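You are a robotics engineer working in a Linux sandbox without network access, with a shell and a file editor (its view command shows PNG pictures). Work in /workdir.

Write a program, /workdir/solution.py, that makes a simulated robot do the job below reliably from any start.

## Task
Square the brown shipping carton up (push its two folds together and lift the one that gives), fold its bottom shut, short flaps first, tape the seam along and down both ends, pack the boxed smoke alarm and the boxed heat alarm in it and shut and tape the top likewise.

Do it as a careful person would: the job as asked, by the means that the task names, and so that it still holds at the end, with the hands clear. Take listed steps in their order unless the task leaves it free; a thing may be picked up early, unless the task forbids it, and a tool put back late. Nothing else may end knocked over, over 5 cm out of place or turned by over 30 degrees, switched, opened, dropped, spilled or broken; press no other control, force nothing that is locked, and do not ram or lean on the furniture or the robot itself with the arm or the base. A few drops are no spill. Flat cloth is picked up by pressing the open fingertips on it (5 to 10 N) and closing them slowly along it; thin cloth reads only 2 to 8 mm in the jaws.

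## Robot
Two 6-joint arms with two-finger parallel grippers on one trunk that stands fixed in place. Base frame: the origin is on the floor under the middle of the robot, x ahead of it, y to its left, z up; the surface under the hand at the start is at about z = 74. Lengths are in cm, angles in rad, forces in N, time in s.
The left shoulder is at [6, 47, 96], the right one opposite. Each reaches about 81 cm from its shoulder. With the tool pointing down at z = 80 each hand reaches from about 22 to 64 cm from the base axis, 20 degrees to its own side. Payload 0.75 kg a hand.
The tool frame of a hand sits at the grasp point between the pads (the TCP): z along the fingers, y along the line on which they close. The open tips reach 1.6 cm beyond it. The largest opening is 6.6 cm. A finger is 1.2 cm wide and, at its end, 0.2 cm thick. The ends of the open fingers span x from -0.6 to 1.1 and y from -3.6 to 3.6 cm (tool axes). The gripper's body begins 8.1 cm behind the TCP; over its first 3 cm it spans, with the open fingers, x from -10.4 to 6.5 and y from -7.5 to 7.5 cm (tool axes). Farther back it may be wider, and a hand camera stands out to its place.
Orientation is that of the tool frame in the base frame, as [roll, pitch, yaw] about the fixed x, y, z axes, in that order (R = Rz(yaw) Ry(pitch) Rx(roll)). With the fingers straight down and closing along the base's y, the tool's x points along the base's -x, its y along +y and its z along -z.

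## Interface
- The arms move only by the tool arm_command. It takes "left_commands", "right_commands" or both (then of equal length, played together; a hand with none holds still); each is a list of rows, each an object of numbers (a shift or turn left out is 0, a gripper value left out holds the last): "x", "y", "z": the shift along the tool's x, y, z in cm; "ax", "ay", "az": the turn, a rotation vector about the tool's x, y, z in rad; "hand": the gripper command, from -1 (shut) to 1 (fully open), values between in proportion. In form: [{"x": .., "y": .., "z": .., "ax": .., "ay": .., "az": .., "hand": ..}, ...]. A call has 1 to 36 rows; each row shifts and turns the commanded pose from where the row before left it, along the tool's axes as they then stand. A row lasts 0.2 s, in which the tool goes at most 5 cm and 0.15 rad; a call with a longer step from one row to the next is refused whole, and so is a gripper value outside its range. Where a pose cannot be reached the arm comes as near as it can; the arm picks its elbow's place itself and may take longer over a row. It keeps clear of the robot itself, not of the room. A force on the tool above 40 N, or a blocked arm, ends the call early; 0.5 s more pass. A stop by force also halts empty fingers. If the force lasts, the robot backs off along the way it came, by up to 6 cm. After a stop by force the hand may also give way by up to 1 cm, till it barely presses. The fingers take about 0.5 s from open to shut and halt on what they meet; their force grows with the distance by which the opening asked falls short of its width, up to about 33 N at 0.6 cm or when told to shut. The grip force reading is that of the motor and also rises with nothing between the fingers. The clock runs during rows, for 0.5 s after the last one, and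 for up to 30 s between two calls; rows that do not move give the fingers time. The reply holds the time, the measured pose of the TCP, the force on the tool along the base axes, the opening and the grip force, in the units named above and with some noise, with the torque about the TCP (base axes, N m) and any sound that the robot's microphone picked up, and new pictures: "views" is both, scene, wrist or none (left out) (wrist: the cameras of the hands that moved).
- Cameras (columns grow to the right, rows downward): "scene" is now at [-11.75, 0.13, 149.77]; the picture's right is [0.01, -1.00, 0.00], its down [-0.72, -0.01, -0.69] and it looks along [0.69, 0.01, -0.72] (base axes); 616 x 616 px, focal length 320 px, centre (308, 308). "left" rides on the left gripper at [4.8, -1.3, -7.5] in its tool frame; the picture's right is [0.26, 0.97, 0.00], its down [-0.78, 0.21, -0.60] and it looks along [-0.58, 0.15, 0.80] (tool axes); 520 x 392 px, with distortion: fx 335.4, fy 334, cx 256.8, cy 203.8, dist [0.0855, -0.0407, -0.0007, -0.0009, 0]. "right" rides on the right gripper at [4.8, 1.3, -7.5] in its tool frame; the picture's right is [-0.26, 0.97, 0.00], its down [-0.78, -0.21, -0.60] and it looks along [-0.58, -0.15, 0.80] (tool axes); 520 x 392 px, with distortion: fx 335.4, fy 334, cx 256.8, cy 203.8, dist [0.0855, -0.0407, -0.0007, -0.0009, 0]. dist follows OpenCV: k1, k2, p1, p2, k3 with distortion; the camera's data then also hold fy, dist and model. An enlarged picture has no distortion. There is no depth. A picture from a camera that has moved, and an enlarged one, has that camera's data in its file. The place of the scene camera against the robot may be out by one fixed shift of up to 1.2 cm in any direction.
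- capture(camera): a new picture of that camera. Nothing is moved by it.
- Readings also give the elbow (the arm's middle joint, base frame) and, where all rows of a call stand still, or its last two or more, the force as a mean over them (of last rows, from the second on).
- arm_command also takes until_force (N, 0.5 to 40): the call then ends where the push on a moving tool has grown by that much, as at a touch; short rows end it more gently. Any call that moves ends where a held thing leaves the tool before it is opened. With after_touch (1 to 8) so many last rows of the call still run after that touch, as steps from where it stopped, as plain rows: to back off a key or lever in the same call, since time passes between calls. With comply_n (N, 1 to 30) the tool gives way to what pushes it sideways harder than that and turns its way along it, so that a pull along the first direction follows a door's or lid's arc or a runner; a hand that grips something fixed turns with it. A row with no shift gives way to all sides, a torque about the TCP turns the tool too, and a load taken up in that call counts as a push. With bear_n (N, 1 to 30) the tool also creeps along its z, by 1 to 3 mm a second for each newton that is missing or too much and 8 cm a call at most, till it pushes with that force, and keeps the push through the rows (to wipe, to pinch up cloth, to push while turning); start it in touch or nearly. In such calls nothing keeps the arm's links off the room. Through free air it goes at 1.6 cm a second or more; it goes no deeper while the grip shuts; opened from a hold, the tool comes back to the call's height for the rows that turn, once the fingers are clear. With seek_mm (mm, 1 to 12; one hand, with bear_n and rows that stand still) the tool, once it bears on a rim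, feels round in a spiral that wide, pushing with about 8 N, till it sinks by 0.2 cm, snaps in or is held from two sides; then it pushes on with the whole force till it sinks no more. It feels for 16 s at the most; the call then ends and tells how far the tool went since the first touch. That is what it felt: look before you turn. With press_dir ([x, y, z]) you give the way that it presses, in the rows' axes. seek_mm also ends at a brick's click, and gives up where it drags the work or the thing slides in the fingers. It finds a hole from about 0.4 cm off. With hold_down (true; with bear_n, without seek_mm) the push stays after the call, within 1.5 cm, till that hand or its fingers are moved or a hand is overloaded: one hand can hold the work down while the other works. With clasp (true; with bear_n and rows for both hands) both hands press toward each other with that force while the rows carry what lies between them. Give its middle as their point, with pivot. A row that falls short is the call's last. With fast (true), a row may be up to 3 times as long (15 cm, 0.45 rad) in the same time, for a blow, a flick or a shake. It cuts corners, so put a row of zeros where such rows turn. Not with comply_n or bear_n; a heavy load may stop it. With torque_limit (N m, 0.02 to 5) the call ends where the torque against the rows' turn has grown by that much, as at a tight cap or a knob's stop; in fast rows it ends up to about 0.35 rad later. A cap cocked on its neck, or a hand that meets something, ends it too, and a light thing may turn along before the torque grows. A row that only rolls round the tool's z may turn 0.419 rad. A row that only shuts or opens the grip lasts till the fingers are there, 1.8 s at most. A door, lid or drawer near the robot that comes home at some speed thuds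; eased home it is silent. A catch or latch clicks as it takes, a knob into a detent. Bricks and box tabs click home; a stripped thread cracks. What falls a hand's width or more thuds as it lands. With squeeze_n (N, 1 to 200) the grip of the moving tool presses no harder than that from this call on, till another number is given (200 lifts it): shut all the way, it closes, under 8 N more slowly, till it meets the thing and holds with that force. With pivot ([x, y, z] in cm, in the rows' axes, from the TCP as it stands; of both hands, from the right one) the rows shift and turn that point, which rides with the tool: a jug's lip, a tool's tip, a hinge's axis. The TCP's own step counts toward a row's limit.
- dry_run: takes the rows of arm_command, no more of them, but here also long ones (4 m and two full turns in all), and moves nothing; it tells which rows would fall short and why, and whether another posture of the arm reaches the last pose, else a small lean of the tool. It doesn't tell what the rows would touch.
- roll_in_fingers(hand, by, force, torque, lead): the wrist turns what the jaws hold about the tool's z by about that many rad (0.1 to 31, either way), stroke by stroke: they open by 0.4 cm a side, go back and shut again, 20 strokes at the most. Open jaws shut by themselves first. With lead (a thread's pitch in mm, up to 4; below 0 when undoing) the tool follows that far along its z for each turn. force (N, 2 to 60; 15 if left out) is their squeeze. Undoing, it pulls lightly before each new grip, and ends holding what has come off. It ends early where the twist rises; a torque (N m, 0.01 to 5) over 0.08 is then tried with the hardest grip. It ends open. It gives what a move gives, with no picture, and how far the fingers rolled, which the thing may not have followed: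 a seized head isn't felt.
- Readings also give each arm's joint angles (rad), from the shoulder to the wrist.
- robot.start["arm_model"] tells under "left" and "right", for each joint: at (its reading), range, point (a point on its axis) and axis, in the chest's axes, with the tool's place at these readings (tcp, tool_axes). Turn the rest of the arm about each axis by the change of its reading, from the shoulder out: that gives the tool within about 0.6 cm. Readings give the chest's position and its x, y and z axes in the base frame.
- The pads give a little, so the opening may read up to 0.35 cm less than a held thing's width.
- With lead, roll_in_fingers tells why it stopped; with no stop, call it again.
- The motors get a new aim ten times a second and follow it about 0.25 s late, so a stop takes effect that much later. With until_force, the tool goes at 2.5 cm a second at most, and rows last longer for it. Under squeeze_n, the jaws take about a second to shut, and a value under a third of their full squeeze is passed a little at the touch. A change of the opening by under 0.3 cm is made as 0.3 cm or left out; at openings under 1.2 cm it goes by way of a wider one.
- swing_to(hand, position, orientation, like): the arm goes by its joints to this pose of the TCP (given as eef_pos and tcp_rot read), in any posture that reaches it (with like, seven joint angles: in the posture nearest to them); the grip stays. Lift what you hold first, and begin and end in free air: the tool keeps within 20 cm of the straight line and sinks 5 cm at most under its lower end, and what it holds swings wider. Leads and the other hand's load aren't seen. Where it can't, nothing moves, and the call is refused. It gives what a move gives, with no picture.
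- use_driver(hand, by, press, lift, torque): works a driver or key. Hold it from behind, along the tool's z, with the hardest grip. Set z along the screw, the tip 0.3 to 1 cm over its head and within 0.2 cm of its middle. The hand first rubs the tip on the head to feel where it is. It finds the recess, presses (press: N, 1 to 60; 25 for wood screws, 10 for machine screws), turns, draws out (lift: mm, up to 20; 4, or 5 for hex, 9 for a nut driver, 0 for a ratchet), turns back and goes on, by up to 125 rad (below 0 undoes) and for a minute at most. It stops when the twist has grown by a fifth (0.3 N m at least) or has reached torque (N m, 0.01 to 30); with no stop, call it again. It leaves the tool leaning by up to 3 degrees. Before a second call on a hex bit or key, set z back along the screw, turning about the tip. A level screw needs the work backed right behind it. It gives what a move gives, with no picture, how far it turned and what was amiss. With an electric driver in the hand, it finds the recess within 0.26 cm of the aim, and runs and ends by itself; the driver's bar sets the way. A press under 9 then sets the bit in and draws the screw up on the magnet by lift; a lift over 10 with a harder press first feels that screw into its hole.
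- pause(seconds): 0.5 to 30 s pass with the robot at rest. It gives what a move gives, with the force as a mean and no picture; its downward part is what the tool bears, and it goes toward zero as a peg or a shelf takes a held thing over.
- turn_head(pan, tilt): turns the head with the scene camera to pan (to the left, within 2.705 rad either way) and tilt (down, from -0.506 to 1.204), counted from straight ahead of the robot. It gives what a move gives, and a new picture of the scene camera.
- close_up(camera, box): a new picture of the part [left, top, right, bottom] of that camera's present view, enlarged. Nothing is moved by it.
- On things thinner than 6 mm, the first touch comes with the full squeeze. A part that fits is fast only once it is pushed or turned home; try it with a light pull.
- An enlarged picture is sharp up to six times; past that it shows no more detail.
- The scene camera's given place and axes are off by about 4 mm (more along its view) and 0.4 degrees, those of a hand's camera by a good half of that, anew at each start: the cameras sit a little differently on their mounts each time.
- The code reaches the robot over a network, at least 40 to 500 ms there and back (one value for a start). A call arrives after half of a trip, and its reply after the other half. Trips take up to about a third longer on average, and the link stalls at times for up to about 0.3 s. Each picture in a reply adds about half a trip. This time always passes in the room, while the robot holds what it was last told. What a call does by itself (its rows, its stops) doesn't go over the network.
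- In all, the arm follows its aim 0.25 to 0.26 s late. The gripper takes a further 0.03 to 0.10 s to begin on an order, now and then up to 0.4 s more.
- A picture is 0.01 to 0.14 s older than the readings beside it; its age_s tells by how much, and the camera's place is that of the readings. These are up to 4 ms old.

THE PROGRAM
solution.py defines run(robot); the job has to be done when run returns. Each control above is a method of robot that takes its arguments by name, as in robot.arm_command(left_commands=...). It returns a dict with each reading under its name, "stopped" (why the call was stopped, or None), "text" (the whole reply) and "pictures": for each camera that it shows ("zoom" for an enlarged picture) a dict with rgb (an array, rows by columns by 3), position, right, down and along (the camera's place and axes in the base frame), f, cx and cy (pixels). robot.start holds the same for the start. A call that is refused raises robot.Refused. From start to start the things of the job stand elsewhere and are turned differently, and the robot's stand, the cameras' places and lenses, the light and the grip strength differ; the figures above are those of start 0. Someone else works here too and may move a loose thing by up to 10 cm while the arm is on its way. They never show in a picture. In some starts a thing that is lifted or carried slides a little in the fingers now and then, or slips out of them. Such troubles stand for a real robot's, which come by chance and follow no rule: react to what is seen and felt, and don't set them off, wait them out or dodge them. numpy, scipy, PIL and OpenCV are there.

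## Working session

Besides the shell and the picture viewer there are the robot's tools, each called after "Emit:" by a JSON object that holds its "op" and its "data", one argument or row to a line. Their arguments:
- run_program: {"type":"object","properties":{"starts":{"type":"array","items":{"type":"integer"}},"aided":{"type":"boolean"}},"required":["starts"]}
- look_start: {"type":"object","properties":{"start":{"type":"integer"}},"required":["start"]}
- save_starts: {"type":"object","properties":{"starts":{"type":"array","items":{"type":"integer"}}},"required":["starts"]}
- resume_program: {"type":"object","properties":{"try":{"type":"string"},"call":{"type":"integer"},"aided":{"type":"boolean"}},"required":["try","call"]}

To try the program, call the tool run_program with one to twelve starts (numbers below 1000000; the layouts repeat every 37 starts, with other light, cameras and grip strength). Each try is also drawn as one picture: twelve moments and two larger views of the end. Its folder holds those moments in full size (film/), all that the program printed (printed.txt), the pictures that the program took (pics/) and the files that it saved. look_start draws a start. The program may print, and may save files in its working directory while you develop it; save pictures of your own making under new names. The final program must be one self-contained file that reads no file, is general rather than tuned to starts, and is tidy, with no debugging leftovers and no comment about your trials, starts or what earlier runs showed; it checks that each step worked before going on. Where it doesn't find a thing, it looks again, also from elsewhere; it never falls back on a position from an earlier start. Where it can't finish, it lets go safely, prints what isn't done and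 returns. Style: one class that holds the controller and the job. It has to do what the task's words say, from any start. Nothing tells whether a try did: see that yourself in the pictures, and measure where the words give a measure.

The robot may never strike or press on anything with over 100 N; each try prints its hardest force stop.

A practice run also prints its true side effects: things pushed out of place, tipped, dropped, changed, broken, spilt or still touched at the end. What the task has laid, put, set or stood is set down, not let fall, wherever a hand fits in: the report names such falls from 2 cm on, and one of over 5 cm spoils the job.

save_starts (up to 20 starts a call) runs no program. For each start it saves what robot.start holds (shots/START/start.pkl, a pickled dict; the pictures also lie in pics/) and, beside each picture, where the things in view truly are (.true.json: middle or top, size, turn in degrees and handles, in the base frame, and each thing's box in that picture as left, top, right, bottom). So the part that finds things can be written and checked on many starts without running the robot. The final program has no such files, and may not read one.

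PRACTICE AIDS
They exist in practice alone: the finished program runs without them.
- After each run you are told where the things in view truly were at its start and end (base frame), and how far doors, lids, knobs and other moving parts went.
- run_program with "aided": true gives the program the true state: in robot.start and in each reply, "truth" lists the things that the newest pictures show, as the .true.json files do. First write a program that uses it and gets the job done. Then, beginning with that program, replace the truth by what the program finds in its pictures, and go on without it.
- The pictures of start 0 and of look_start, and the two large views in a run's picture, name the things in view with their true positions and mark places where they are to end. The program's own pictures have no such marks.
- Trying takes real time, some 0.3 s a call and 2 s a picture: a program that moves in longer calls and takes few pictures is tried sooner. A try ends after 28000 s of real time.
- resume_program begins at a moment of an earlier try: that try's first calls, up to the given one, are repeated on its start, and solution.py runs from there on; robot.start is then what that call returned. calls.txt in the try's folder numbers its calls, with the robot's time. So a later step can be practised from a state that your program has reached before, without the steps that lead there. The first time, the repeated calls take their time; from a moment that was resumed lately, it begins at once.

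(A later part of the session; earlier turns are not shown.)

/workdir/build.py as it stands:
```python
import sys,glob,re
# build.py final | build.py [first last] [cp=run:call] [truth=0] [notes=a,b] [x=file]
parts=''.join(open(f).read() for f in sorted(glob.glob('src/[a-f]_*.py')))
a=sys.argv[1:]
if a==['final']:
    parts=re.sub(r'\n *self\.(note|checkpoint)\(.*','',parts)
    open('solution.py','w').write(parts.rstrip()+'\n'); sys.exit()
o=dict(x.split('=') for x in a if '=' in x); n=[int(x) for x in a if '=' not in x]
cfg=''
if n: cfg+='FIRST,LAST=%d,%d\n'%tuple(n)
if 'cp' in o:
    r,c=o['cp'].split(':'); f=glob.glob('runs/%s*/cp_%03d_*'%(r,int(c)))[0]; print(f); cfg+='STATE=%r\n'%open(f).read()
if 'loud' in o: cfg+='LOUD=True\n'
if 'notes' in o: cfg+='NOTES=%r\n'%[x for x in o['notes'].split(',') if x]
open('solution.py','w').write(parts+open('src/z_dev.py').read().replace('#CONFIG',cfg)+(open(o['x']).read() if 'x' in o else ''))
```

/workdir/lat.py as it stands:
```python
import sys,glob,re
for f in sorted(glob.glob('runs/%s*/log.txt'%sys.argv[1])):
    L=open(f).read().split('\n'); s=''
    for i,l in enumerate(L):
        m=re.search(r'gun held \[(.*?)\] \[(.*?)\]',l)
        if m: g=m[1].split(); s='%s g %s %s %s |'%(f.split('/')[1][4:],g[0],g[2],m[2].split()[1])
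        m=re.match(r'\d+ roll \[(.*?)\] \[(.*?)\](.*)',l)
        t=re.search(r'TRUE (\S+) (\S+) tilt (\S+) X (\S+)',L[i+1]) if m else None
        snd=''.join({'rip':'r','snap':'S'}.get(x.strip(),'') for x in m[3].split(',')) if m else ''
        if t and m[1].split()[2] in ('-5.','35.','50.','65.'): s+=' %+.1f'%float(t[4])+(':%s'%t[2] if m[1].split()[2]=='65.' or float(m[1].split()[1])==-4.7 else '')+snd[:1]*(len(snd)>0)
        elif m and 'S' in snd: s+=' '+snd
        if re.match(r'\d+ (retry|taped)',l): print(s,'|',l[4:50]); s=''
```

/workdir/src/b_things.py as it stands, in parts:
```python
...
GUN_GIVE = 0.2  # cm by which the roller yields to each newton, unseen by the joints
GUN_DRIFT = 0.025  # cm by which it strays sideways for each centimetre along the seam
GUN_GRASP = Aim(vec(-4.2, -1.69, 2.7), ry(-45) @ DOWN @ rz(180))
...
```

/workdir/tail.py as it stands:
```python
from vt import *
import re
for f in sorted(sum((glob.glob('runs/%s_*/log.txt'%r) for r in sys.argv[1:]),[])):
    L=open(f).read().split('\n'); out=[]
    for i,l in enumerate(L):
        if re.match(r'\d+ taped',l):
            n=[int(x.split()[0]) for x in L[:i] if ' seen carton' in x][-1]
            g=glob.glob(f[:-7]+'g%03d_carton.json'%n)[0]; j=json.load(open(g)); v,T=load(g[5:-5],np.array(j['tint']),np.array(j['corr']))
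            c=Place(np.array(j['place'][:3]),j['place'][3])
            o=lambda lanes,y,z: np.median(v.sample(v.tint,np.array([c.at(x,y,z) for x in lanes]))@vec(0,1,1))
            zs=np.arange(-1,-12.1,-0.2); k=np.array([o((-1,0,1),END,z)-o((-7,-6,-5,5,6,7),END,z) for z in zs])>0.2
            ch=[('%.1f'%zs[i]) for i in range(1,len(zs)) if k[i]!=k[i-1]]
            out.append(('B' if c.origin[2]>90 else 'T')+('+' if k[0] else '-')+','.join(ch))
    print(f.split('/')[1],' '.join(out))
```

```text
truly, at the end (base frame, cm): brown shipping carton middle [43.5, -8.1, 80.5], turned -40.0 degrees; boxed smoke alarm middle [41.6, -17.9, 79.9], turned -41.0 degrees; boxed heat alarm middle [33.0, -10.7, 79.9], turned -42.0 degrees; brown shipping carton back top flap middle [35.1, -18.1, 86.8], turned to 90.2 degrees (shut 90.0, open 0.0); brown shipping carton right top flap middle [43.9, -19.9, 86.4], turned to 90.0 degrees (shut 90.0, open 0.0); brown shipping carton back wall middle [32.3, -21.4, 80.5], turned to 90.2 degrees (shut 90.0, open 0.0); brown shipping carton front top flap middle [40.7, -11.4, 86.8], turned to 90.3 degrees (shut 90.0, open 0.0); brown shipping carton left top flap middle [31.9, -9.7, 86.4], turned to 90.0 degrees (shut 90.0, open 0.0); brown shipping carton right wall middle [47.2, -22.7, 80.5], turned to 89.8 degrees (shut 90.0, open 0.0)
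truly, parts that move: brown shipping carton left top flap turns from 90 (shut) to 0 (open) degrees: 0 at the start, 0 to 97.8 on the way, 90 at the end; brown shipping carton left wall turns from 90 (shut) to 0 (open) degrees: 2 at the start, 2 to 135 on the way, 89.8 at the end; brown shipping carton back wall turns from 90 (shut) to 0 (open) degrees: 178 at the start, 45 to 178 on the way, 90.2 at the end; brown shipping carton front top flap turns from 90 (shut) to 0 (open) degrees: 0 at the start, -8.9 to 90.3 on the way, 90.3 at the end; brown shipping carton back bottom flap turns from 90 (shut) to 0 (open) degrees: 0 at the start, -4.3 to 90.3 on the way, 90 at the end; brown shipping carton back top flap turns from 90 (shut) to 0 (open) degrees: -0 at the start, -6.4 to 90.3 on the way, 90.2 at the end; brown shipping carton front bottom flap turns from 90 (shut) to 0 (open) degrees: 0 at the start, -1.9 to 90.3 on the way, 90 at the end; brown shipping carton left bottom flap turns from 90 (shut) to 0 (open) degrees: 0 at the start, 0 to 102.3 on the way, 89.7 at the end
502 end  | (37.9 -14.8 80.5|49) wall - B - - - 90 T 90 90 90 90

start 117: the program ran to its end; ended at 899 s after 543 calls; force stops 0; side effects: none; picture: runs/154_start117/film.png
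truly, at the start (base frame, cm): brown shipping carton middle [36.6, -9.8, 74.2], turned -82.0 degrees; boxed smoke alarm middle [34.6, 13.0, 79.2], turned -4.0 degrees; brown shipping carton inside top [30.9, -10.6, 82.8], turned -82.0 degrees; boxed heat alarm middle [49.8, 16.8, 79.2], turned -153.0 degrees; brown shipping carton left bottom flap middle [25.9, -7.8, 74.9], turned to 0.0 degrees (shut 90.0, open 0.0); brown shipping carton left wall middle [36.1, -6.4, 74.9], turned to 2.0 degrees (shut 90.0, open 0.0); brown shipping carton front bottom flap middle [26.0, -11.3, 74.2], turned to 0.0 degrees (shut 90.0, open 0.0); brown shipping carton back wall middle [39.0, -26.7, 75.2], turned to 178.0 degrees (shut 90.0, open 0.0); brown shipping carton back bottom flap middle [28.4, -28.2, 75.2], turned to 0.0 degrees (shut 90.0, open 0.0); brown shipping carton left top flap middle [46.2, -4.9, 74.9], turned to 0.0 degrees (shut 90.0, open 0.0); brown shipping carton front top flap middle [47.1, -8.3, 74.2], turned to 0.0 degrees (shut 90.0, open 0.0); brown shipping carton back top flap middle [49.5, -25.1, 75.2], turned to 0.0 degrees (shut 90.0, open 0.0); carton leaflet middle [65.9, -23.1, 87.3], turned -88.0 degrees
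truly, at the end (base frame, cm): brown shipping carton middle [42.6, -7.6, 80.5], turned -39.0 degrees; boxed smoke alarm middle [41.0, -17.4, 79.9], turned 143.0 degrees; boxed heat alarm middle [32.2, -10.0, 79.9], turned -38.0 degrees; brown shipping carton back top flap middle [34.5, -17.8, 86.8], turned to 89.9 degrees (shut 90.0, open 0.0); brown shipping carton right top flap middle [43.4, -19.3, 86.4], turned to 89.8 degrees (shut 90.0, open 0.0); brown shipping carton back wall middle [31.8, -21.2, 80.5], turned to 90.1 degrees (shut 90.0, open 0.0); brown shipping carton front top flap middle [39.9, -11.0, 86.8], turned to 90.0 degrees (shut 90.0, open 0.0); brown shipping carton right wall middle [46.7, -22.0, 80.5], turned to 89.9 degrees (shut 90.0, open 0.0); brown shipping carton left top flap middle [31.0, -9.5, 86.4], turned to 89.8 degrees (shut 90.0, open 0.0); red tape gun middle [43.6, -53.8, 76.9], turned 5.0 degrees
truly, parts that move: brown shipping carton left bottom flap turns from 90 (shut) to 0 (open) degrees: 0 at the start, 0 to 95.7 on the way, 89.7 at the end; brown shipping carton left wall turns from 90 (shut) to 0 (open) degrees: 2 at the start, 2 to 135 on the way, 89.9 at the end; brown shipping carton front bottom flap turns from 90 (shut) to 0 (open) degrees: 0 at the start, -4.2 to 90.3 on the way, 90 at the end; brown shipping carton back wall turns from 90 (shut) to 0 (open) degrees: 178 at the start, 45 to 178 on the way, 90.1 at the end; brown shipping carton back bottom flap turns from 90 (shut) to 0 (open) degrees: 0 at the start, -3.7 to 90.1 on the way, 90 at the end; brown shipping carton left top flap turns from 90 (shut) to 0 (open) degrees: 0 at the start, 0 to 97.9 on the way, 89.8 at the end; brown shipping carton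 front top flap turns from 90 (shut) to 0 (open) degrees: 0 at the start, -8.3 to 90.3 on the way, 90 at the end; brown shipping carton back top flap turns from 90 (shut) to 0 (open) degrees: 0 at the start, -9.3 to 90.3 on the way, 89.9 at the end
65 retry park_boxes a thing slipped out of the fingers  |  [36.1 -6.4 74.9] [ 39.  -26.7  75.2] wall 2 B 0 - 0 0 T 0 - 0 0
73 fallen smoke alarm 0 (40.0 17.3 74.0|144) -0.33 0.61  
543 end  | (37.2 -14.4 80.5|52) wall - B - - - 90 T 90 90 90 90

start 118: the program ran to its end; ended at 950 s after 485 calls; force stops 0; side effects: none; picture: runs/154_start118/film.png
truly, at the start (base frame, cm): brown shipping carton middle [46.4, -9.3, 74.2], turned -88.0 degrees; boxed smoke alarm middle [32.0, 12.8, 79.2], turned -106.0 degrees; brown shipping carton inside top [40.7, -9.5, 82.8], turned -88.0 degrees; boxed heat alarm middle [59.5, 14.0, 79.2], turned -62.0 degrees; brown shipping carton front bottom flap middle [35.8, -9.7, 74.2], turned to 0.0 degrees (shut 90.0, open 0.0); brown shipping carton left bottom flap middle [36.0, -6.2, 74.9], turned to 0.0 degrees (shut 90.0, open 0.0); brown shipping carton back bottom flap middle [36.5, -26.7, 75.2], turned to 0.0 degrees (shut 90.0, open 0.0); brown shipping carton left wall middle [46.3, -5.8, 74.9], turned to 2.0 degrees (shut 90.0, open 0.0); brown shipping carton back wall middle [47.1, -26.3, 75.2], turned to 178.0 degrees (shut 90.0, open 0.0); brown shipping carton left top flap middle [56.5, -5.4, 74.9], turned to 0.0 degrees (shut 90.0, open 0.0); brown shipping carton front top flap middle [57.0, -8.9, 74.2], turned to 0.0 degrees (shut 90.0, open 0.0); brown shipping carton back top flap middle [57.7, -25.9, 75.2], turned to 0.0 degrees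 (shut 90.0, open 0.0)
truly, at the end (base frame, cm): brown shipping carton middle [43.3, -7.8, 80.5], turned -43.0 degrees; boxed smoke alarm middle [41.4, -17.4, 79.9], turned 138.0 degrees; boxed heat alarm middle [33.3, -9.8, 79.9], turned -43.0 degrees; brown shipping carton back top flap middle [34.4, -17.4, 86.8], turned to 90.1 degrees (shut 90.0, open 0.0); brown shipping carton right top flap middle [43.1, -19.6, 86.4], turned to 90.0 degrees (shut 90.0, open 0.0); brown shipping carton back wall middle [31.5, -20.5, 80.5], turned to 90.2 degrees (shut 90.0, open 0.0); brown shipping carton right wall middle [46.3, -22.5, 80.5], turned to 89.8 degrees (shut 90.0, open 0.0); brown shipping carton front top flap middle [40.3, -11.0, 86.8], turned to 90.2 degrees (shut 90.0, open 0.0); brown shipping carton left top flap middle [31.6, -8.8, 86.4], turned to 90.0 degrees (shut 90.0, open 0.0); red tape gun middle [48.1, -48.6, 76.9], turned 5.0 degrees
truly, parts that move: brown shipping carton front bottom flap turns from 90 (shut) to 0 (open) degrees: 0 at the start, -2.6 to 90.3 on the way, 90 at the end; brown shipping carton left bottom flap turns from 90 (shut) to 0 (open) degrees: 0 at the start, 0 to 102.8 on the way, 89.7 at the end; brown shipping carton back bottom flap turns from 90 (shut) to 0 (open) degrees: 0 at the start, -3 to 90.3 on the way, 90 at the end; brown shipping carton left wall turns from 90 (shut) to 0 (open) degrees: 2 at the start, 2 to 135 on the way, 89.8 at the end; brown shipping carton back wall turns from 90 (shut) to 0 (open) degrees: 178 at the start, 45 to 178 on the way, 90.2 at the end; brown shipping carton left top flap turns from 90 (shut) to 0 (open) degrees: 0 at the start, 0 to 98 on the way, 90 at the end; brown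 shipping carton front top flap turns from 90 (shut) to 0 (open) degrees: 0 at the start, -8 to 90.3 on the way, 90.2 at the end; brown shipping carton back top flap turns from 90 (shut) to 0 (open) degrees: 0 at the start, -7.4 to 90.3 on the way, 90.1 at the end
485 end  | (37.4 -14.2 80.5|47) wall - B - - - 90 T 90 90 90 90

start 119: the program ran to its end; ended at 883 s after 477 calls; force stops 0; side effects: none; picture: runs/154_start119/film.png
truly, at the start (base frame, cm): boxed smoke alarm middle [37.8, 15.8, 79.2], turned 49.0 degrees; brown shipping carton inside top [37.4, -11.1, 82.8], turned -87.0 degrees; boxed heat alarm middle [59.3, 13.3, 79.2], turned 152.0 degrees; brown shipping carton left bottom flap middle [32.7, -7.9, 74.9], turned to 0.0 degrees (shut 90.0, open 0.0); brown shipping carton front bottom flap middle [32.5, -11.4, 74.2], turned to 0.0 degrees (shut 90.0, open 0.0); brown shipping carton back bottom flap middle [33.4, -28.4, 75.2], turned to 0.0 degrees (shut 90.0, open 0.0); brown shipping carton left wall middle [42.9, -7.4, 74.9], turned to 2.0 degrees (shut 90.0, open 0.0); brown shipping carton back wall middle [44.0, -27.8, 75.2], turned to 178.0 degrees (shut 90.0, open 0.0); brown shipping carton left top flap middle [53.2, -6.8, 74.9], turned to 0.0 degrees (shut 90.0, open 0.0); brown shipping carton front top flap middle [53.7, -10.3, 74.2], turned to 0.0 degrees (shut 90.0, open 0.0); brown shipping carton back top flap middle [54.6, -27.3, 75.2], turned to 0.0 degrees (shut 90.0, open 0.0)
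truly, at the end (base frame, cm): brown shipping carton middle [43.4, -8.0, 80.5], turned -41.0 degrees; brown shipping carton back top flap middle [34.9, -17.9, 86.8], turned to 90.1 degrees (shut 90.0, open 0.0); brown shipping carton right top flap middle [43.6, -19.8, 86.4], turned to 90.0 degrees (shut 90.0, open 0.0); brown shipping carton back wall middle [32.1, -21.2, 80.5], turned to 90.9 degrees (shut 90.0, open 0.0); brown shipping carton right wall middle [46.9, -22.6, 80.5], turned to 89.1 degrees (shut 90.0, open 0.0); brown shipping carton front top flap middle [40.5, -11.2, 86.8], turned to 90.3 degrees (shut 90.0, open 0.0); brown shipping carton left top flap middle [31.9, -9.3, 86.4], turned to 90.0 degrees (shut 90.0, open 0.0); red tape gun middle [43.1, -53.3, 76.9], turned 6.0 degrees
truly, parts that move: brown shipping carton left bottom flap turns from 90 (shut) to 0 (open) degrees: 0 at the start, 0 to 103.2 on the way, 89.7 at the end; brown shipping carton front bottom flap turns from 90 (shut) to 0 (open) degrees: 0 at the start, -4.6 to 90.3 on the way, 90 at the end; brown shipping carton back bottom flap turns from 90 (shut) to 0 (open) degrees: 0 at the start, -3.1 to 90.3 on the way, 90 at the end; brown shipping carton left wall turns from 90 (shut) to 0 (open) degrees: 2 at the start, 2 to 135 on the way, 89.1 at the end; brown shipping carton back wall turns from 90 (shut) to 0 (open) degrees: 178 at the start, 45 to 178 on the way, 90.9 at the end; brown shipping carton left top flap turns from 90 (shut) to 0 (open) degrees: 0 at the start, 0 to 97.9 on the way, 90 at the end; brown shipping carton front top flap turns from 90 (shut) to 0 (open) degrees: 0 at the start, -7.2 to 90.3 on the way, 90.3 at the end; brown shipping carton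 back top flap turns from 90 (shut) to 0 (open) degrees: 0 at the start, -8.7 to 90.3 on the way, 90.1 at the end
477 end  | (37.8 -14.6 80.5|49) wall - B - - - 90 T 90 90 90 90

start 120: the program ran to its end; ended at 898 s after 502 calls; force stops 0; side effects: none; picture: runs/154_start120/film.png
truly, at the start (base frame, cm): brown shipping carton middle [46.1, -9.7, 74.2], turned -98.0 degrees; boxed smoke alarm middle [32.3, 16.8, 79.2], turned -132.0 degrees; brown shipping carton inside top [40.4, -8.9, 82.8], turned -98.0 degrees; boxed heat alarm middle [53.5, 13.1, 79.2], turned -31.0 degrees; brown shipping carton left bottom flap middle [36.4, -4.8, 74.9], turned to 0.0 degrees (shut 90.0, open 0.0); brown shipping carton front bottom flap middle [35.5, -8.2, 74.2], turned to 0.0 degrees (shut 90.0, open 0.0); brown shipping carton back bottom flap middle [33.2, -25.0, 75.2], turned to 0.0 degrees (shut 90.0, open 0.0); brown shipping carton left wall middle [46.6, -6.2, 74.9], turned to 2.0 degrees (shut 90.0, open 0.0); brown shipping carton back wall middle [43.7, -26.5, 75.2], turned to 178.0 degrees (shut 90.0, open 0.0); brown shipping carton left top flap middle [56.7, -7.7, 74.9], turned to 0.0 degrees (shut 90.0, open 0.0)
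truly, at the end (base frame, cm): brown shipping carton middle [42.7, -7.7, 80.5], turned -41.0 degrees; boxed smoke alarm middle [41.0, -17.7, 80.0], turned 137.0 degrees; boxed heat alarm middle [32.6, -10.4, 80.0], turned -41.0 degrees; brown shipping carton back top flap middle [34.2, -17.6, 86.9], turned to 89.9 degrees (shut 90.0, open 0.0); brown shipping carton right top flap middle [42.9, -19.5, 86.5], turned to 89.7 degrees (shut 90.0, open 0.0); brown shipping carton back wall middle [31.4, -20.9, 80.6], turned to 90.9 degrees (shut 90.0, open 0.0); brown shipping carton front top flap middle [39.8, -10.9, 86.8], turned to 90.0 degrees (shut 90.0, open 0.0); brown shipping carton right wall middle [46.1, -22.4, 80.6], turned to 89.1 degrees (shut 90.0, open 0.0); brown shipping carton left top flap middle [31.2, -9.0, 86.5], turned to 89.7 degrees (shut 90.0, open 0.0); red tape gun middle [48.4, -48.6, 76.9], turned 4.0 degrees
truly, parts that move: brown shipping carton left bottom flap turns from 90 (shut) to 0 (open) degrees: 0 at the start, 0 to 102.3 on the way, 89.7 at the end; brown shipping carton front bottom flap turns from 90 (shut) to 0 (open) degrees: 0 at the start, -2.4 to 90.3 on the way, 89.5 at the end; brown shipping carton back bottom flap turns from 90 (shut) to 0 (open) degrees: 0 at the start, -4.5 to 90.3 on the way, 89.5 at the end; brown shipping carton left wall turns from 90 (shut) to 0 (open) degrees: 2 at the start, 2 to 133 on the way, 89.1 at the end; brown shipping carton back wall turns from 90 (shut) to 0 (open) degrees: 178 at the start, 47 to 178 on the way, 90.9 at the end; brown shipping carton left top flap turns from 90 (shut) to 0 (open) degrees: 0 at the start, 0 to 97.9 on the way, 89.7 at the end; brown shipping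 carton back top flap turns from 90 (shut) to 0 (open) degrees: 0 at the start, -5.4 to 90.3 on the way, 89.9 at the end; brown shipping carton right bottom flap turns from 90 (shut) to 0 (open) degrees: -0 at the start, -0 to 91.5 on the way, 89.7 at the end
502 end  | (37.0 -14.3 80.5|49) wall - B - - - 90 T 90 90 90 90

start 121: the program ran to its end; ended at 859 s after 489 calls; force stops 0; side effects: none; picture: runs/154_start121/film.png
truly, at the start (base frame, cm): boxed smoke alarm middle [45.8, 6.5, 79.2], turned -18.0 degrees; brown shipping carton inside top [35.1, -12.5, 82.8], turned -91.0 degrees; boxed heat alarm middle [57.1, 18.6, 79.2], turned 166.0 degrees; brown shipping carton front bottom flap middle [30.2, -12.4, 74.2], turned to 0.0 degrees (shut 90.0, open 0.0); brown shipping carton back bottom flap middle [29.8, -29.4, 75.2], turned to 0.0 degrees (shut 90.0, open 0.0); brown shipping carton left bottom flap middle [30.6, -8.9, 74.9], turned to 0.0 degrees (shut 90.0, open 0.0); brown shipping carton back wall middle [40.5, -29.6, 75.2], turned to 178.0 degrees (shut 90.0, open 0.0); brown shipping carton left wall middle [40.9, -9.1, 74.9], turned to 2.0 degrees (shut 90.0, open 0.0); brown shipping carton left top flap middle [51.1, -9.3, 74.9], turned to 0.0 degrees (shut 90.0, open 0.0); brown shipping carton front top flap middle [51.4, -12.8, 74.2], turned to 0.0 degrees (shut 90.0, open 0.0); brown shipping carton back top flap middle [51.1, -29.8, 75.2], turned to 0.0 degrees (shut 90.0, open 0.0)
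truly, at the end (base frame, cm): brown shipping carton middle [43.7, -7.8, 80.5], turned -42.0 degrees; brown shipping carton back top flap middle [35.1, -17.7, 86.8], turned to 90.2 degrees (shut 90.0, open 0.0); brown shipping carton right top flap middle [43.9, -19.6, 86.4], turned to 90.0 degrees (shut 90.0, open 0.0); brown shipping carton back wall middle [32.3, -20.9, 80.5], turned to 90.4 degrees (shut 90.0, open 0.0); brown shipping carton right wall middle [47.1, -22.5, 80.5], turned to 89.6 degrees (shut 90.0, open 0.0); brown shipping carton front top flap middle [40.8, -11.1, 86.8], turned to 90.3 degrees (shut 90.0, open 0.0); brown shipping carton left top flap middle [32.1, -9.1, 86.4], turned to 90.0 degrees (shut 90.0, open 0.0); red tape gun middle [48.4, -53.8, 76.9], turned 5.0 degrees
truly, parts that move: brown shipping carton front bottom flap turns from 90 (shut) to 0 (open) degrees: 0 at the start, -3.9 to 90.3 on the way, 90 at the end; brown shipping carton back bottom flap turns from 90 (shut) to 0 (open) degrees: 0 at the start, -5.2 to 90.3 on the way, 90 at the end; brown shipping carton left bottom flap turns from 90 (shut) to 0 (open) degrees: 0 at the start, 0 to 102.8 on the way, 89.7 at the end; brown shipping carton back wall turns from 90 (shut) to 0 (open) degrees: 178 at the start, 45 to 178 on the way, 90.4 at the end; brown shipping carton left wall turns from 90 (shut) to 0 (open) degrees: 2 at the start, 2 to 135 on the way, 89.6 at the end; brown shipping carton left top flap turns from 90 (shut) to 0 (open) degrees: 0 at the start, 0 to 97.9 on the way, 90 at the end; brown shipping carton front top flap turns from 90 (shut) to 0 (open) degrees: 0 at the start, -9.2 to 90.3 on the way, 90.3 at the end; brown shipping carton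 back top flap turns from 90 (shut) to 0 (open) degrees: 0 at the start, -7.4 to 90.3 on the way, 90.2 at the end
489 end  | (38.0 -14.3 80.5|49) wall - B - - - 90 T 90 90 90 90

start 122: the program ran to its end; ended at 1013 s after 525 calls; force stops 0; side effects: none; picture: runs/154_start122/film.png
truly, at the start (base frame, cm): brown shipping carton middle [36.3, -10.9, 74.2], turned -80.0 degrees; boxed smoke alarm middle [34.6, 11.5, 79.2], turned 169.0 degrees; brown shipping carton inside top [30.7, -11.9, 82.8], turned -80.0 degrees; boxed heat alarm middle [53.6, 9.1, 79.2], turned 33.0 degrees; brown shipping carton left wall middle [35.7, -7.4, 74.9], turned to 2.0 degrees (shut 90.0, open 0.0); brown shipping carton left top flap middle [45.8, -5.7, 74.9], turned to 0.0 degrees (shut 90.0, open 0.0); brown shipping carton left bottom flap middle [25.6, -9.2, 74.9], turned to 0.0 degrees (shut 90.0, open 0.0); brown shipping carton front top flap middle [46.8, -9.1, 74.2], turned to 0.0 degrees (shut 90.0, open 0.0); brown shipping carton front bottom flap middle [25.9, -12.7, 74.2], turned to 0.0 degrees (shut 90.0, open 0.0); brown shipping carton back bottom flap middle [28.7, -29.4, 75.2], turned to 0.0 degrees (shut 90.0, open 0.0); brown shipping carton back wall middle [39.2, -27.7, 75.2], turned to 178.0 degrees (shut 90.0, open 0.0); brown shipping carton back top flap middle [49.7, -25.9, 75.2], turned to 0.0 degrees (shut 90.0, open 0.0)
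truly, at the end (base frame, cm): brown shipping carton middle [43.4, -7.5, 80.5], turned -39.0 degrees; boxed smoke alarm middle [41.8, -17.4, 79.9], turned 142.0 degrees; boxed heat alarm middle [33.1, -10.5, 79.9], turned -39.0 degrees; brown shipping carton back top flap middle [35.2, -17.7, 86.8], turned to 89.9 degrees (shut 90.0, open 0.0); brown shipping carton right top flap middle [44.1, -19.2, 86.4], turned to 89.7 degrees (shut 90.0, open 0.0); brown shipping carton back wall middle [32.5, -21.0, 80.5], turned to 90.2 degrees (shut 90.0, open 0.0); brown shipping carton front top flap middle [40.7, -10.8, 86.8], turned to 90.0 degrees (shut 90.0, open 0.0); brown shipping carton left top flap middle [31.8, -9.3, 86.4], turned to 89.7 degrees (shut 90.0, open 0.0); brown shipping carton right wall middle [47.4, -21.9, 80.5], turned to 89.8 degrees (shut 90.0, open 0.0); red tape gun middle [47.9, -53.7, 76.9], turned 4.0 degrees
truly, parts that move: brown shipping carton left wall turns from 90 (shut) to 0 (open) degrees: 2 at the start, 2 to 135 on the way, 89.8 at the end; brown shipping carton left top flap turns from 90 (shut) to 0 (open) degrees: 0 at the start, 0 to 97.7 on the way, 89.7 at the end; brown shipping carton left bottom flap turns from 90 (shut) to 0 (open) degrees: 0 at the start, 0 to 99.2 on the way, 89.7 at the end; brown shipping carton front top flap turns from 90 (shut) to 0 (open) degrees: 0 at the start, -8.8 to 90.1 on the way, 90 at the end; brown shipping carton front bottom flap turns from 90 (shut) to 0 (open) degrees: 0 at the start, -5.2 to 90.3 on the way, 90 at the end; brown shipping carton back bottom flap turns from 90 (shut) to 0 (open) degrees: 0 at the start, -5.8 to 90.1 on the way, 90 at the end; brown shipping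 carton back wall turns from 90 (shut) to 0 (open) degrees: 178 at the start, 45 to 178 on the way, 90.2 at the end; brown shipping carton back top flap turns from 90 (shut) to 0 (open) degrees: 0 at the start, -8.2 to 90.3 on the way, 89.9 at the end
  HEARD 478 heard: thud
479 retry tape a thing slipped out of the fingers thud | (38.0 -14.2 80.5|51) wall - B - - - 90 T 90 90 90 90
494 fallen tape gun 1 (47.0 -53.3 74.0|107) 0.72 0.90  
525 end  | (38.0 -14.2 80.5|51) wall - B - - - 90 T 90 90 90 90

start 123: the program ran to its end; ended at 831 s after 493 calls; force stops 0; side effects: none; picture: runs/154_start123/film.png
truly, at the start (base frame, cm): boxed smoke alarm middle [32.3, 28.4, 79.2], turned 97.0 degrees; brown shipping carton inside top [32.7, -3.1, 82.8], turned -72.0 degrees; boxed heat alarm middle [46.7, 20.5, 79.2], turned 4.0 degrees; brown shipping carton left wall middle [37.0, 2.0, 74.9], turned to 2.0 degrees (shut 90.0, open 0.0); brown shipping carton left bottom flap middle [27.3, -1.2, 74.9], turned to 0.0 degrees (shut 90.0, open 0.0); brown shipping carton front bottom flap middle [28.0, -4.6, 74.2], turned to 0.0 degrees (shut 90.0, open 0.0); brown shipping carton back wall middle [43.3, -17.5, 75.2], turned to 178.0 degrees (shut 90.0, open 0.0); brown shipping carton left top flap middle [46.7, 5.2, 74.9], turned to 0.0 degrees (shut 90.0, open 0.0); brown shipping carton front top flap middle [48.2, 1.9, 74.2], turned to 0.0 degrees (shut 90.0, open 0.0); brown shipping carton back bottom flap middle [33.2, -20.8, 75.2], turned to 0.0 degrees (shut 90.0, open 0.0); brown shipping carton back top flap middle [53.5, -14.2, 75.2], turned to 0.0 degrees (shut 90.0, open 0.0); carton leaflet middle [74.9, -8.7, 87.3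], turned -100.0 degrees
truly, at the end (base frame, cm): brown shipping carton middle [44.0, -8.3, 80.5], turned -43.0 degrees; boxed heat alarm middle [33.8, -10.7, 79.9], turned 135.0 degrees; brown shipping carton back top flap middle [35.4, -18.1, 86.8], turned to 89.9 degrees (shut 90.0, open 0.0); brown shipping carton right top flap middle [43.9, -20.2, 86.4], turned to 89.8 degrees (shut 90.0, open 0.0); brown shipping carton back wall middle [32.4, -21.3, 80.5], turned to 91.5 degrees (shut 90.0, open 0.0); brown shipping carton right wall middle [47.1, -23.1, 80.5], turned to 88.5 degrees (shut 90.0, open 0.0); brown shipping carton front top flap middle [41.0, -11.4, 86.8], turned to 90.1 degrees (shut 90.0, open 0.0); brown shipping carton left top flap middle [32.5, -9.3, 86.4], turned to 89.8 degrees (shut 90.0, open 0.0); red tape gun middle [48.0, -43.0, 76.9], turned 10.0 degrees
truly, parts that move: brown shipping carton left wall turns from 90 (shut) to 0 (open) degrees: 2 at the start, 2 to 134.4 on the way, 88.5 at the end; brown shipping carton left bottom flap turns from 90 (shut) to 0 (open) degrees: 0 at the start, 0 to 103.7 on the way, 89.7 at the end; brown shipping carton front bottom flap turns from 90 (shut) to 0 (open) degrees: 0 at the start, -2.4 to 90.3 on the way, 90 at the end; brown shipping carton back wall turns from 90 (shut) to 0 (open) degrees: 178 at the start, 45.6 to 178 on the way, 91.5 at the end; brown shipping carton left top flap turns from 90 (shut) to 0 (open) degrees: 0 at the start, 0 to 97.9 on the way, 89.8 at the end; brown shipping carton front top flap turns from 90 (shut) to 0 (open) degrees: 0 at the start, -8.4 to 90.3 on the way, 90.1 at the end; brown shipping carton back bottom flap turns from 90 (shut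) to 0 (open) degrees: 0 at the start, -5 to 90.3 on the way, 90 at the end; brown shipping carton back top flap turns from 90 (shut) to 0 (open) degrees: 0 at the start, -5.5 to 90.3 on the way, 89.9 at the end
493 end  | (38.2 -14.8 80.5|47) wall - B - - - 90 T 90 90 90 90

start 124: the program ran to its end; ended at 838 s after 475 calls; force stops 0; side effects: none; picture: runs/154_start124/film.png
truly, at the start (base frame, cm): boxed smoke alarm middle [39.9, 18.9, 79.2], turned -73.0 degrees; brown shipping carton inside top [35.4, -8.9, 82.8], turned -70.0 degrees; boxed heat alarm middle [56.1, 23.4, 79.2], turned 140.0 degrees; brown shipping carton left bottom flap middle [29.9, -7.1, 74.9], turned to 0.0 degrees (shut 90.0, open 0.0); brown shipping carton front bottom flap middle [30.8, -10.6, 74.2], turned to 0.0 degrees (shut 90.0, open 0.0); brown shipping carton left wall middle [39.6, -3.7, 74.9], turned to 2.0 degrees (shut 90.0, open 0.0); brown shipping carton back bottom flap middle [36.5, -26.6, 75.2], turned to 0.0 degrees (shut 90.0, open 0.0); brown shipping carton back wall middle [46.5, -23.0, 75.2], turned to 178.0 degrees (shut 90.0, open 0.0); brown shipping carton left top flap middle [49.2, -0.3, 74.9], turned to 0.0 degrees (shut 90.0, open 0.0); brown shipping carton front top flap middle [50.8, -3.4, 74.2], turned to 0.0 degrees (shut 90.0, open 0.0); brown shipping carton back top flap middle [56.5, -19.4, 75.2], turned to 0.0 degrees (shut 90.0, open 0.0); red tape gun middle [42.4, -43.8, 76.9], turned 5.0 degrees
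truly, at the end (base frame, cm): brown shipping carton middle [44.0, -7.9, 80.5], turned -41.0 degrees; brown shipping carton back top flap middle [35.4, -17.8, 86.8], turned to 90.1 degrees (shut 90.0, open 0.0); brown shipping carton right top flap middle [44.2, -19.6, 86.4], turned to 89.9 degrees (shut 90.0, open 0.0); brown shipping carton back wall middle [32.6, -21.0, 80.5], turned to 90.2 degrees (shut 90.0, open 0.0); red tape gun middle [43.0, -42.7, 76.9], turned 12.0 degrees; brown shipping carton front top flap middle [41.1, -11.2, 86.8], turned to 90.2 degrees (shut 90.0, open 0.0); brown shipping carton right wall middle [47.5, -22.5, 80.5], turned to 89.8 degrees (shut 90.0, open 0.0); brown shipping carton left top flap middle [32.4, -9.3, 86.4], turned to 89.9 degrees (shut 90.0, open 0.0)
truly, parts that move: brown shipping carton left bottom flap turns from 90 (shut) to 0 (open) degrees: 0 at the start, 0 to 100.2 on the way, 89.7 at the end; brown shipping carton front bottom flap turns from 90 (shut) to 0 (open) degrees: 0 at the start, -3.2 to 90.3 on the way, 90 at the end; brown shipping carton left wall turns from 90 (shut) to 0 (open) degrees: 2 at the start, 2 to 133.6 on the way, 89.8 at the end; brown shipping carton back bottom flap turns from 90 (shut) to 0 (open) degrees: 0 at the start, -2.6 to 90.3 on the way, 90 at the end; brown shipping carton back wall turns from 90 (shut) to 0 (open) degrees: 178 at the start, 46.4 to 178 on the way, 90.2 at the end; brown shipping carton left top flap turns from 90 (shut) to 0 (open) degrees: 0 at the start, 0 to 97.8 on the way, 89.9 at the end; brown shipping carton front top flap turns from 90 (shut) to 0 (open) degrees: 0 at the start, -6.2 to 90.3 on the way, 90.2 at the end; brown shipping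 carton back top flap turns from 90 (shut) to 0 (open) degrees: 0 at the start, -6.9 to 90.3 on the way, 90.1 at the end
475 end  | (38.3 -14.4 80.5|49) wall - B - - - 90 T 90 90 90 90
```

```bash
cd /workdir; python3 lat.py 154; python3 tail.py 154
```

```text
start115 g -5.45 2.41 -8.35 | +1.3:-4.15r +1.0r +1.1r +1.2r +1.2 +1.2:-1.87r +1.3:-4.59r S | taped 0.56  
start115 g -5.86 2.95 -10.83 | | retry tape the tape gun has slid in the finger
start115 g -4.95 2.7 -9.13 | +0.8:-4.70r +0.5r +0.9r +0.9r +0.9 +0.8:-2.18r +0.8:-4.58r S | taped 0.52  
start116 g -4.97 2.7 -2.64 | +0.8:-4.59r +0.5r +0.3r +0.4r +0.2r +0.0:-1.86r +0.2:-4.44r S | taped 0.57  
start116 g -5.1 2.74 -2.32 | +0.2:-4.72r -0.1r -0.1r +0.3r +0.4r +0.2:-1.84r +0.4:-4.44r S | taped 0.43  
 | etry park_boxes a thing slipped out of the fin
start117 g -4.8 2.37 -6.67 | +0.7:-5.16r +0.3r +0.2r -0.0r +0.0r -0.1:-1.85r +0.2:-4.32r S | taped 0.50  
start117 g -4.8 2.82 -9.95 | +0.4:-4.99r +0.4r +0.6r +0.9r +0.7r +0.8:-1.70r +1.0:-4.60r S | taped 0.33  
start118 g -4.33 2.71 -1.08 | +0.6:-5.14r +0.7r +0.2r +0.5r +0.3r +0.2:-1.97r +0.6:-4.59r S | taped 0.55  
start118 g -4.51 2.82 -0.19 | +0.2:-4.62r -0.0r +0.0r +0.9r +0.2 +1.0:-1.53r +0.9:-4.24r S | taped 0.50  
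start119 g -5.32 2.39 -7.56 | +1.2:-4.94r +1.0r +1.0r +1.2r +0.9r +0.4:-2.15r +0.2:-4.73r S | taped 0.42  
start119 g -5.16 2.37 -8.04 | +0.3:-4.83r -0.0r +0.6r +1.0r +0.7r +1.0:-2.30r +1.1:-4.68r S | taped 0.39  
start120 g -4.92 3.04 -1.03 | +0.3:-4.24r +0.3r -0.2r -0.3r -0.6r -0.7:-1.26r -0.4:-3.67r S | taped 0.55  
start120 g -4.73 3.04 -1.17 | +0.3:-4.46r +0.0r +0.1r +0.5r +0.1r +0.3:-1.96r +0.4:-4.53r S | taped 0.48  
start121 g -4.63 3.03 0.59 | +1.0:-5.49r +0.7r +0.5r +0.9r +0.7 +0.5:-1.17r +0.8:-4.06r S | taped 0.55  
start121 g -4.57 2.97 -0.29 | +0.1:-4.85r -0.2r +0.1r +0.8r +0.9r +1.0:-1.43r +1.3:-3.93r S | taped 0.56  
start122 g -4.82 2.7 -7.92 | +0.5:-4.52r +0.3r +0.4r +0.5r +0.4r +0.2:-2.37r +0.3:-4.87r S | taped 0.60  
start122 g -5.59 2.88 -9.52 | -0.1:-4.68r -0.7r -0.3r +0.3r +0.1r -0.1:-3.05r -0.1:-5.54r S | retry tape a thing slipped out of the fingers 
 | taped 0.55  
start123 g -4.6 2.97 -6.45 | +0.2:-4.56r +0.0r +0.0r +0.4r -0.1r +0.4:-2.06r +0.5:-4.45r S | taped 0.61  
start123 g -4.65 2.85 -2.19 | +0.3:-4.59r +0.2r +0.3r +0.2r +0.2r +0.5:-1.62r +0.6:-4.13r S | taped 0.49  
start124 g -4.9 2.88 -1.82 | +0.8:-4.08r +0.4r +0.5r +0.7r +0.4 +0.5:-1.95r +0.6:-4.51r S | taped 0.45  
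start124 g -4.92 2.88 -2.27 | +0.6:-4.46r +0.3r +0.3r +0.8r +1.0 +0.9:-1.60r +1.1:-4.18r S | taped 0.38  
 | etry park_boxes a thing slipped out of the fin
start97 g -5. 2.61 -7.03 | +0.2:-4.85r +0.2r +0.0r -0.1r -0.1r +0.2:-3.51r +0.2:-6.07r S | taped 0.56  
start97 g -5.04 2.56 -7.07 | -0.1:-4.72r -0.3r -0.2r +0.0r -0.0r +0.6:-2.94r +1.0:-5.63r SrSr S | taped 0.46  
start98 g -4.99 2.57 -8.12 | +0.3:-5.07r -0.0r -0.2r -0.2r -0.5r -0.4:-2.78r -1.1:-5.68r S | taped 0.49  
start98 g -4.95 2.49 -7.55 | -0.2:-5.01r -0.3r -0.4r -0.2r -0.2r -0.7:-3.86r -1.7:-6.99S S | taped 0.46  
154_start115 B+-5.8 T+-5.4,-6.4
154_start116 B+-6.0 T+-4.2,-5.2,-11.2
154_start117 B+-5.8 T+-5.0,-5.8,-11.8
154_start118 B+-6.4 T+-5.6,-6.6
154_start119 B+-6.0 T+-5.0,-5.8,-12.0
154_start120 B+-6.2 T+-5.2,-6.0
154_start121 B+-6.2 T+-5.6,-6.6
154_start122 B+-6.2 T+-5.8,-6.6
154_start123 B+-6.2 T+-5.8,-6.8
154_start124 B+-5.6 T+-5.4,-6.2
154_start97 B+-6.0 T+-5.8,-6.8
154_start98 B+-6.0 T+-4.8,-5.8,-12.0
```

```bash
cd /workdir && sed -i 's/^GUN_DRIFT = 0.025/GUN_DRIFT = 0.018/' src/b_things.py && python3 build.py final && python3 lint.py; awk 'length>120' solution.py | wc -l; wc -l solution.py; grep -n -E "note|checkpoint|loud" solution.py; cp solution.py final_155.py; cat lint.py | head -30
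```

```text
once: []
flipped_gun_shape {'eye'}
tube_shape {'eye'}
carton_shape {'eye'}
attrs set()
0
1741 solution.py
import ast,re,collections
src=open('solution.py').read(); t=ast.parse(src)
words=collections.Counter(re.findall(r'[A-Za-z_]\w*',src))
defs=set()
for n in ast.walk(t):
    if isinstance(n,(ast.FunctionDef,ast.ClassDef)): defs.add(n.name)
    if isinstance(n,ast.alias): defs.add(n.asname or n.name)
for n in t.body:
    if isinstance(n,ast.Assign):
        for x in ast.walk(n.targets[0]):
            if isinstance(x,ast.Name): defs.add(x.id)
print('once:',[d for d in defs if words[d]<2])
for f in ast.walk(t):
    if isinstance(f,ast.FunctionDef):
        st={n.id for n in ast.walk(f) if isinstance(n,ast.Name) and isinstance(n.ctx,ast.Store)}|{a.arg for a in f.args.args}
        ld={n.id for n in ast.walk(f) if isinstance(n,ast.Name) and isinstance(n.ctx,ast.Load)}
        u=st-ld-{'_','self','cls'}
        if u: print(f.name,u)
at={n.attr for n in ast.walk(t) if isinstance(n,ast.Attribute) and isinstance(n.ctx,ast.Store)}
al={n.attr for n in ast.walk(t) if isinstance(n,ast.Attribute) and isinstance(n.ctx,ast.Load)}
print('attrs',at-al)
```

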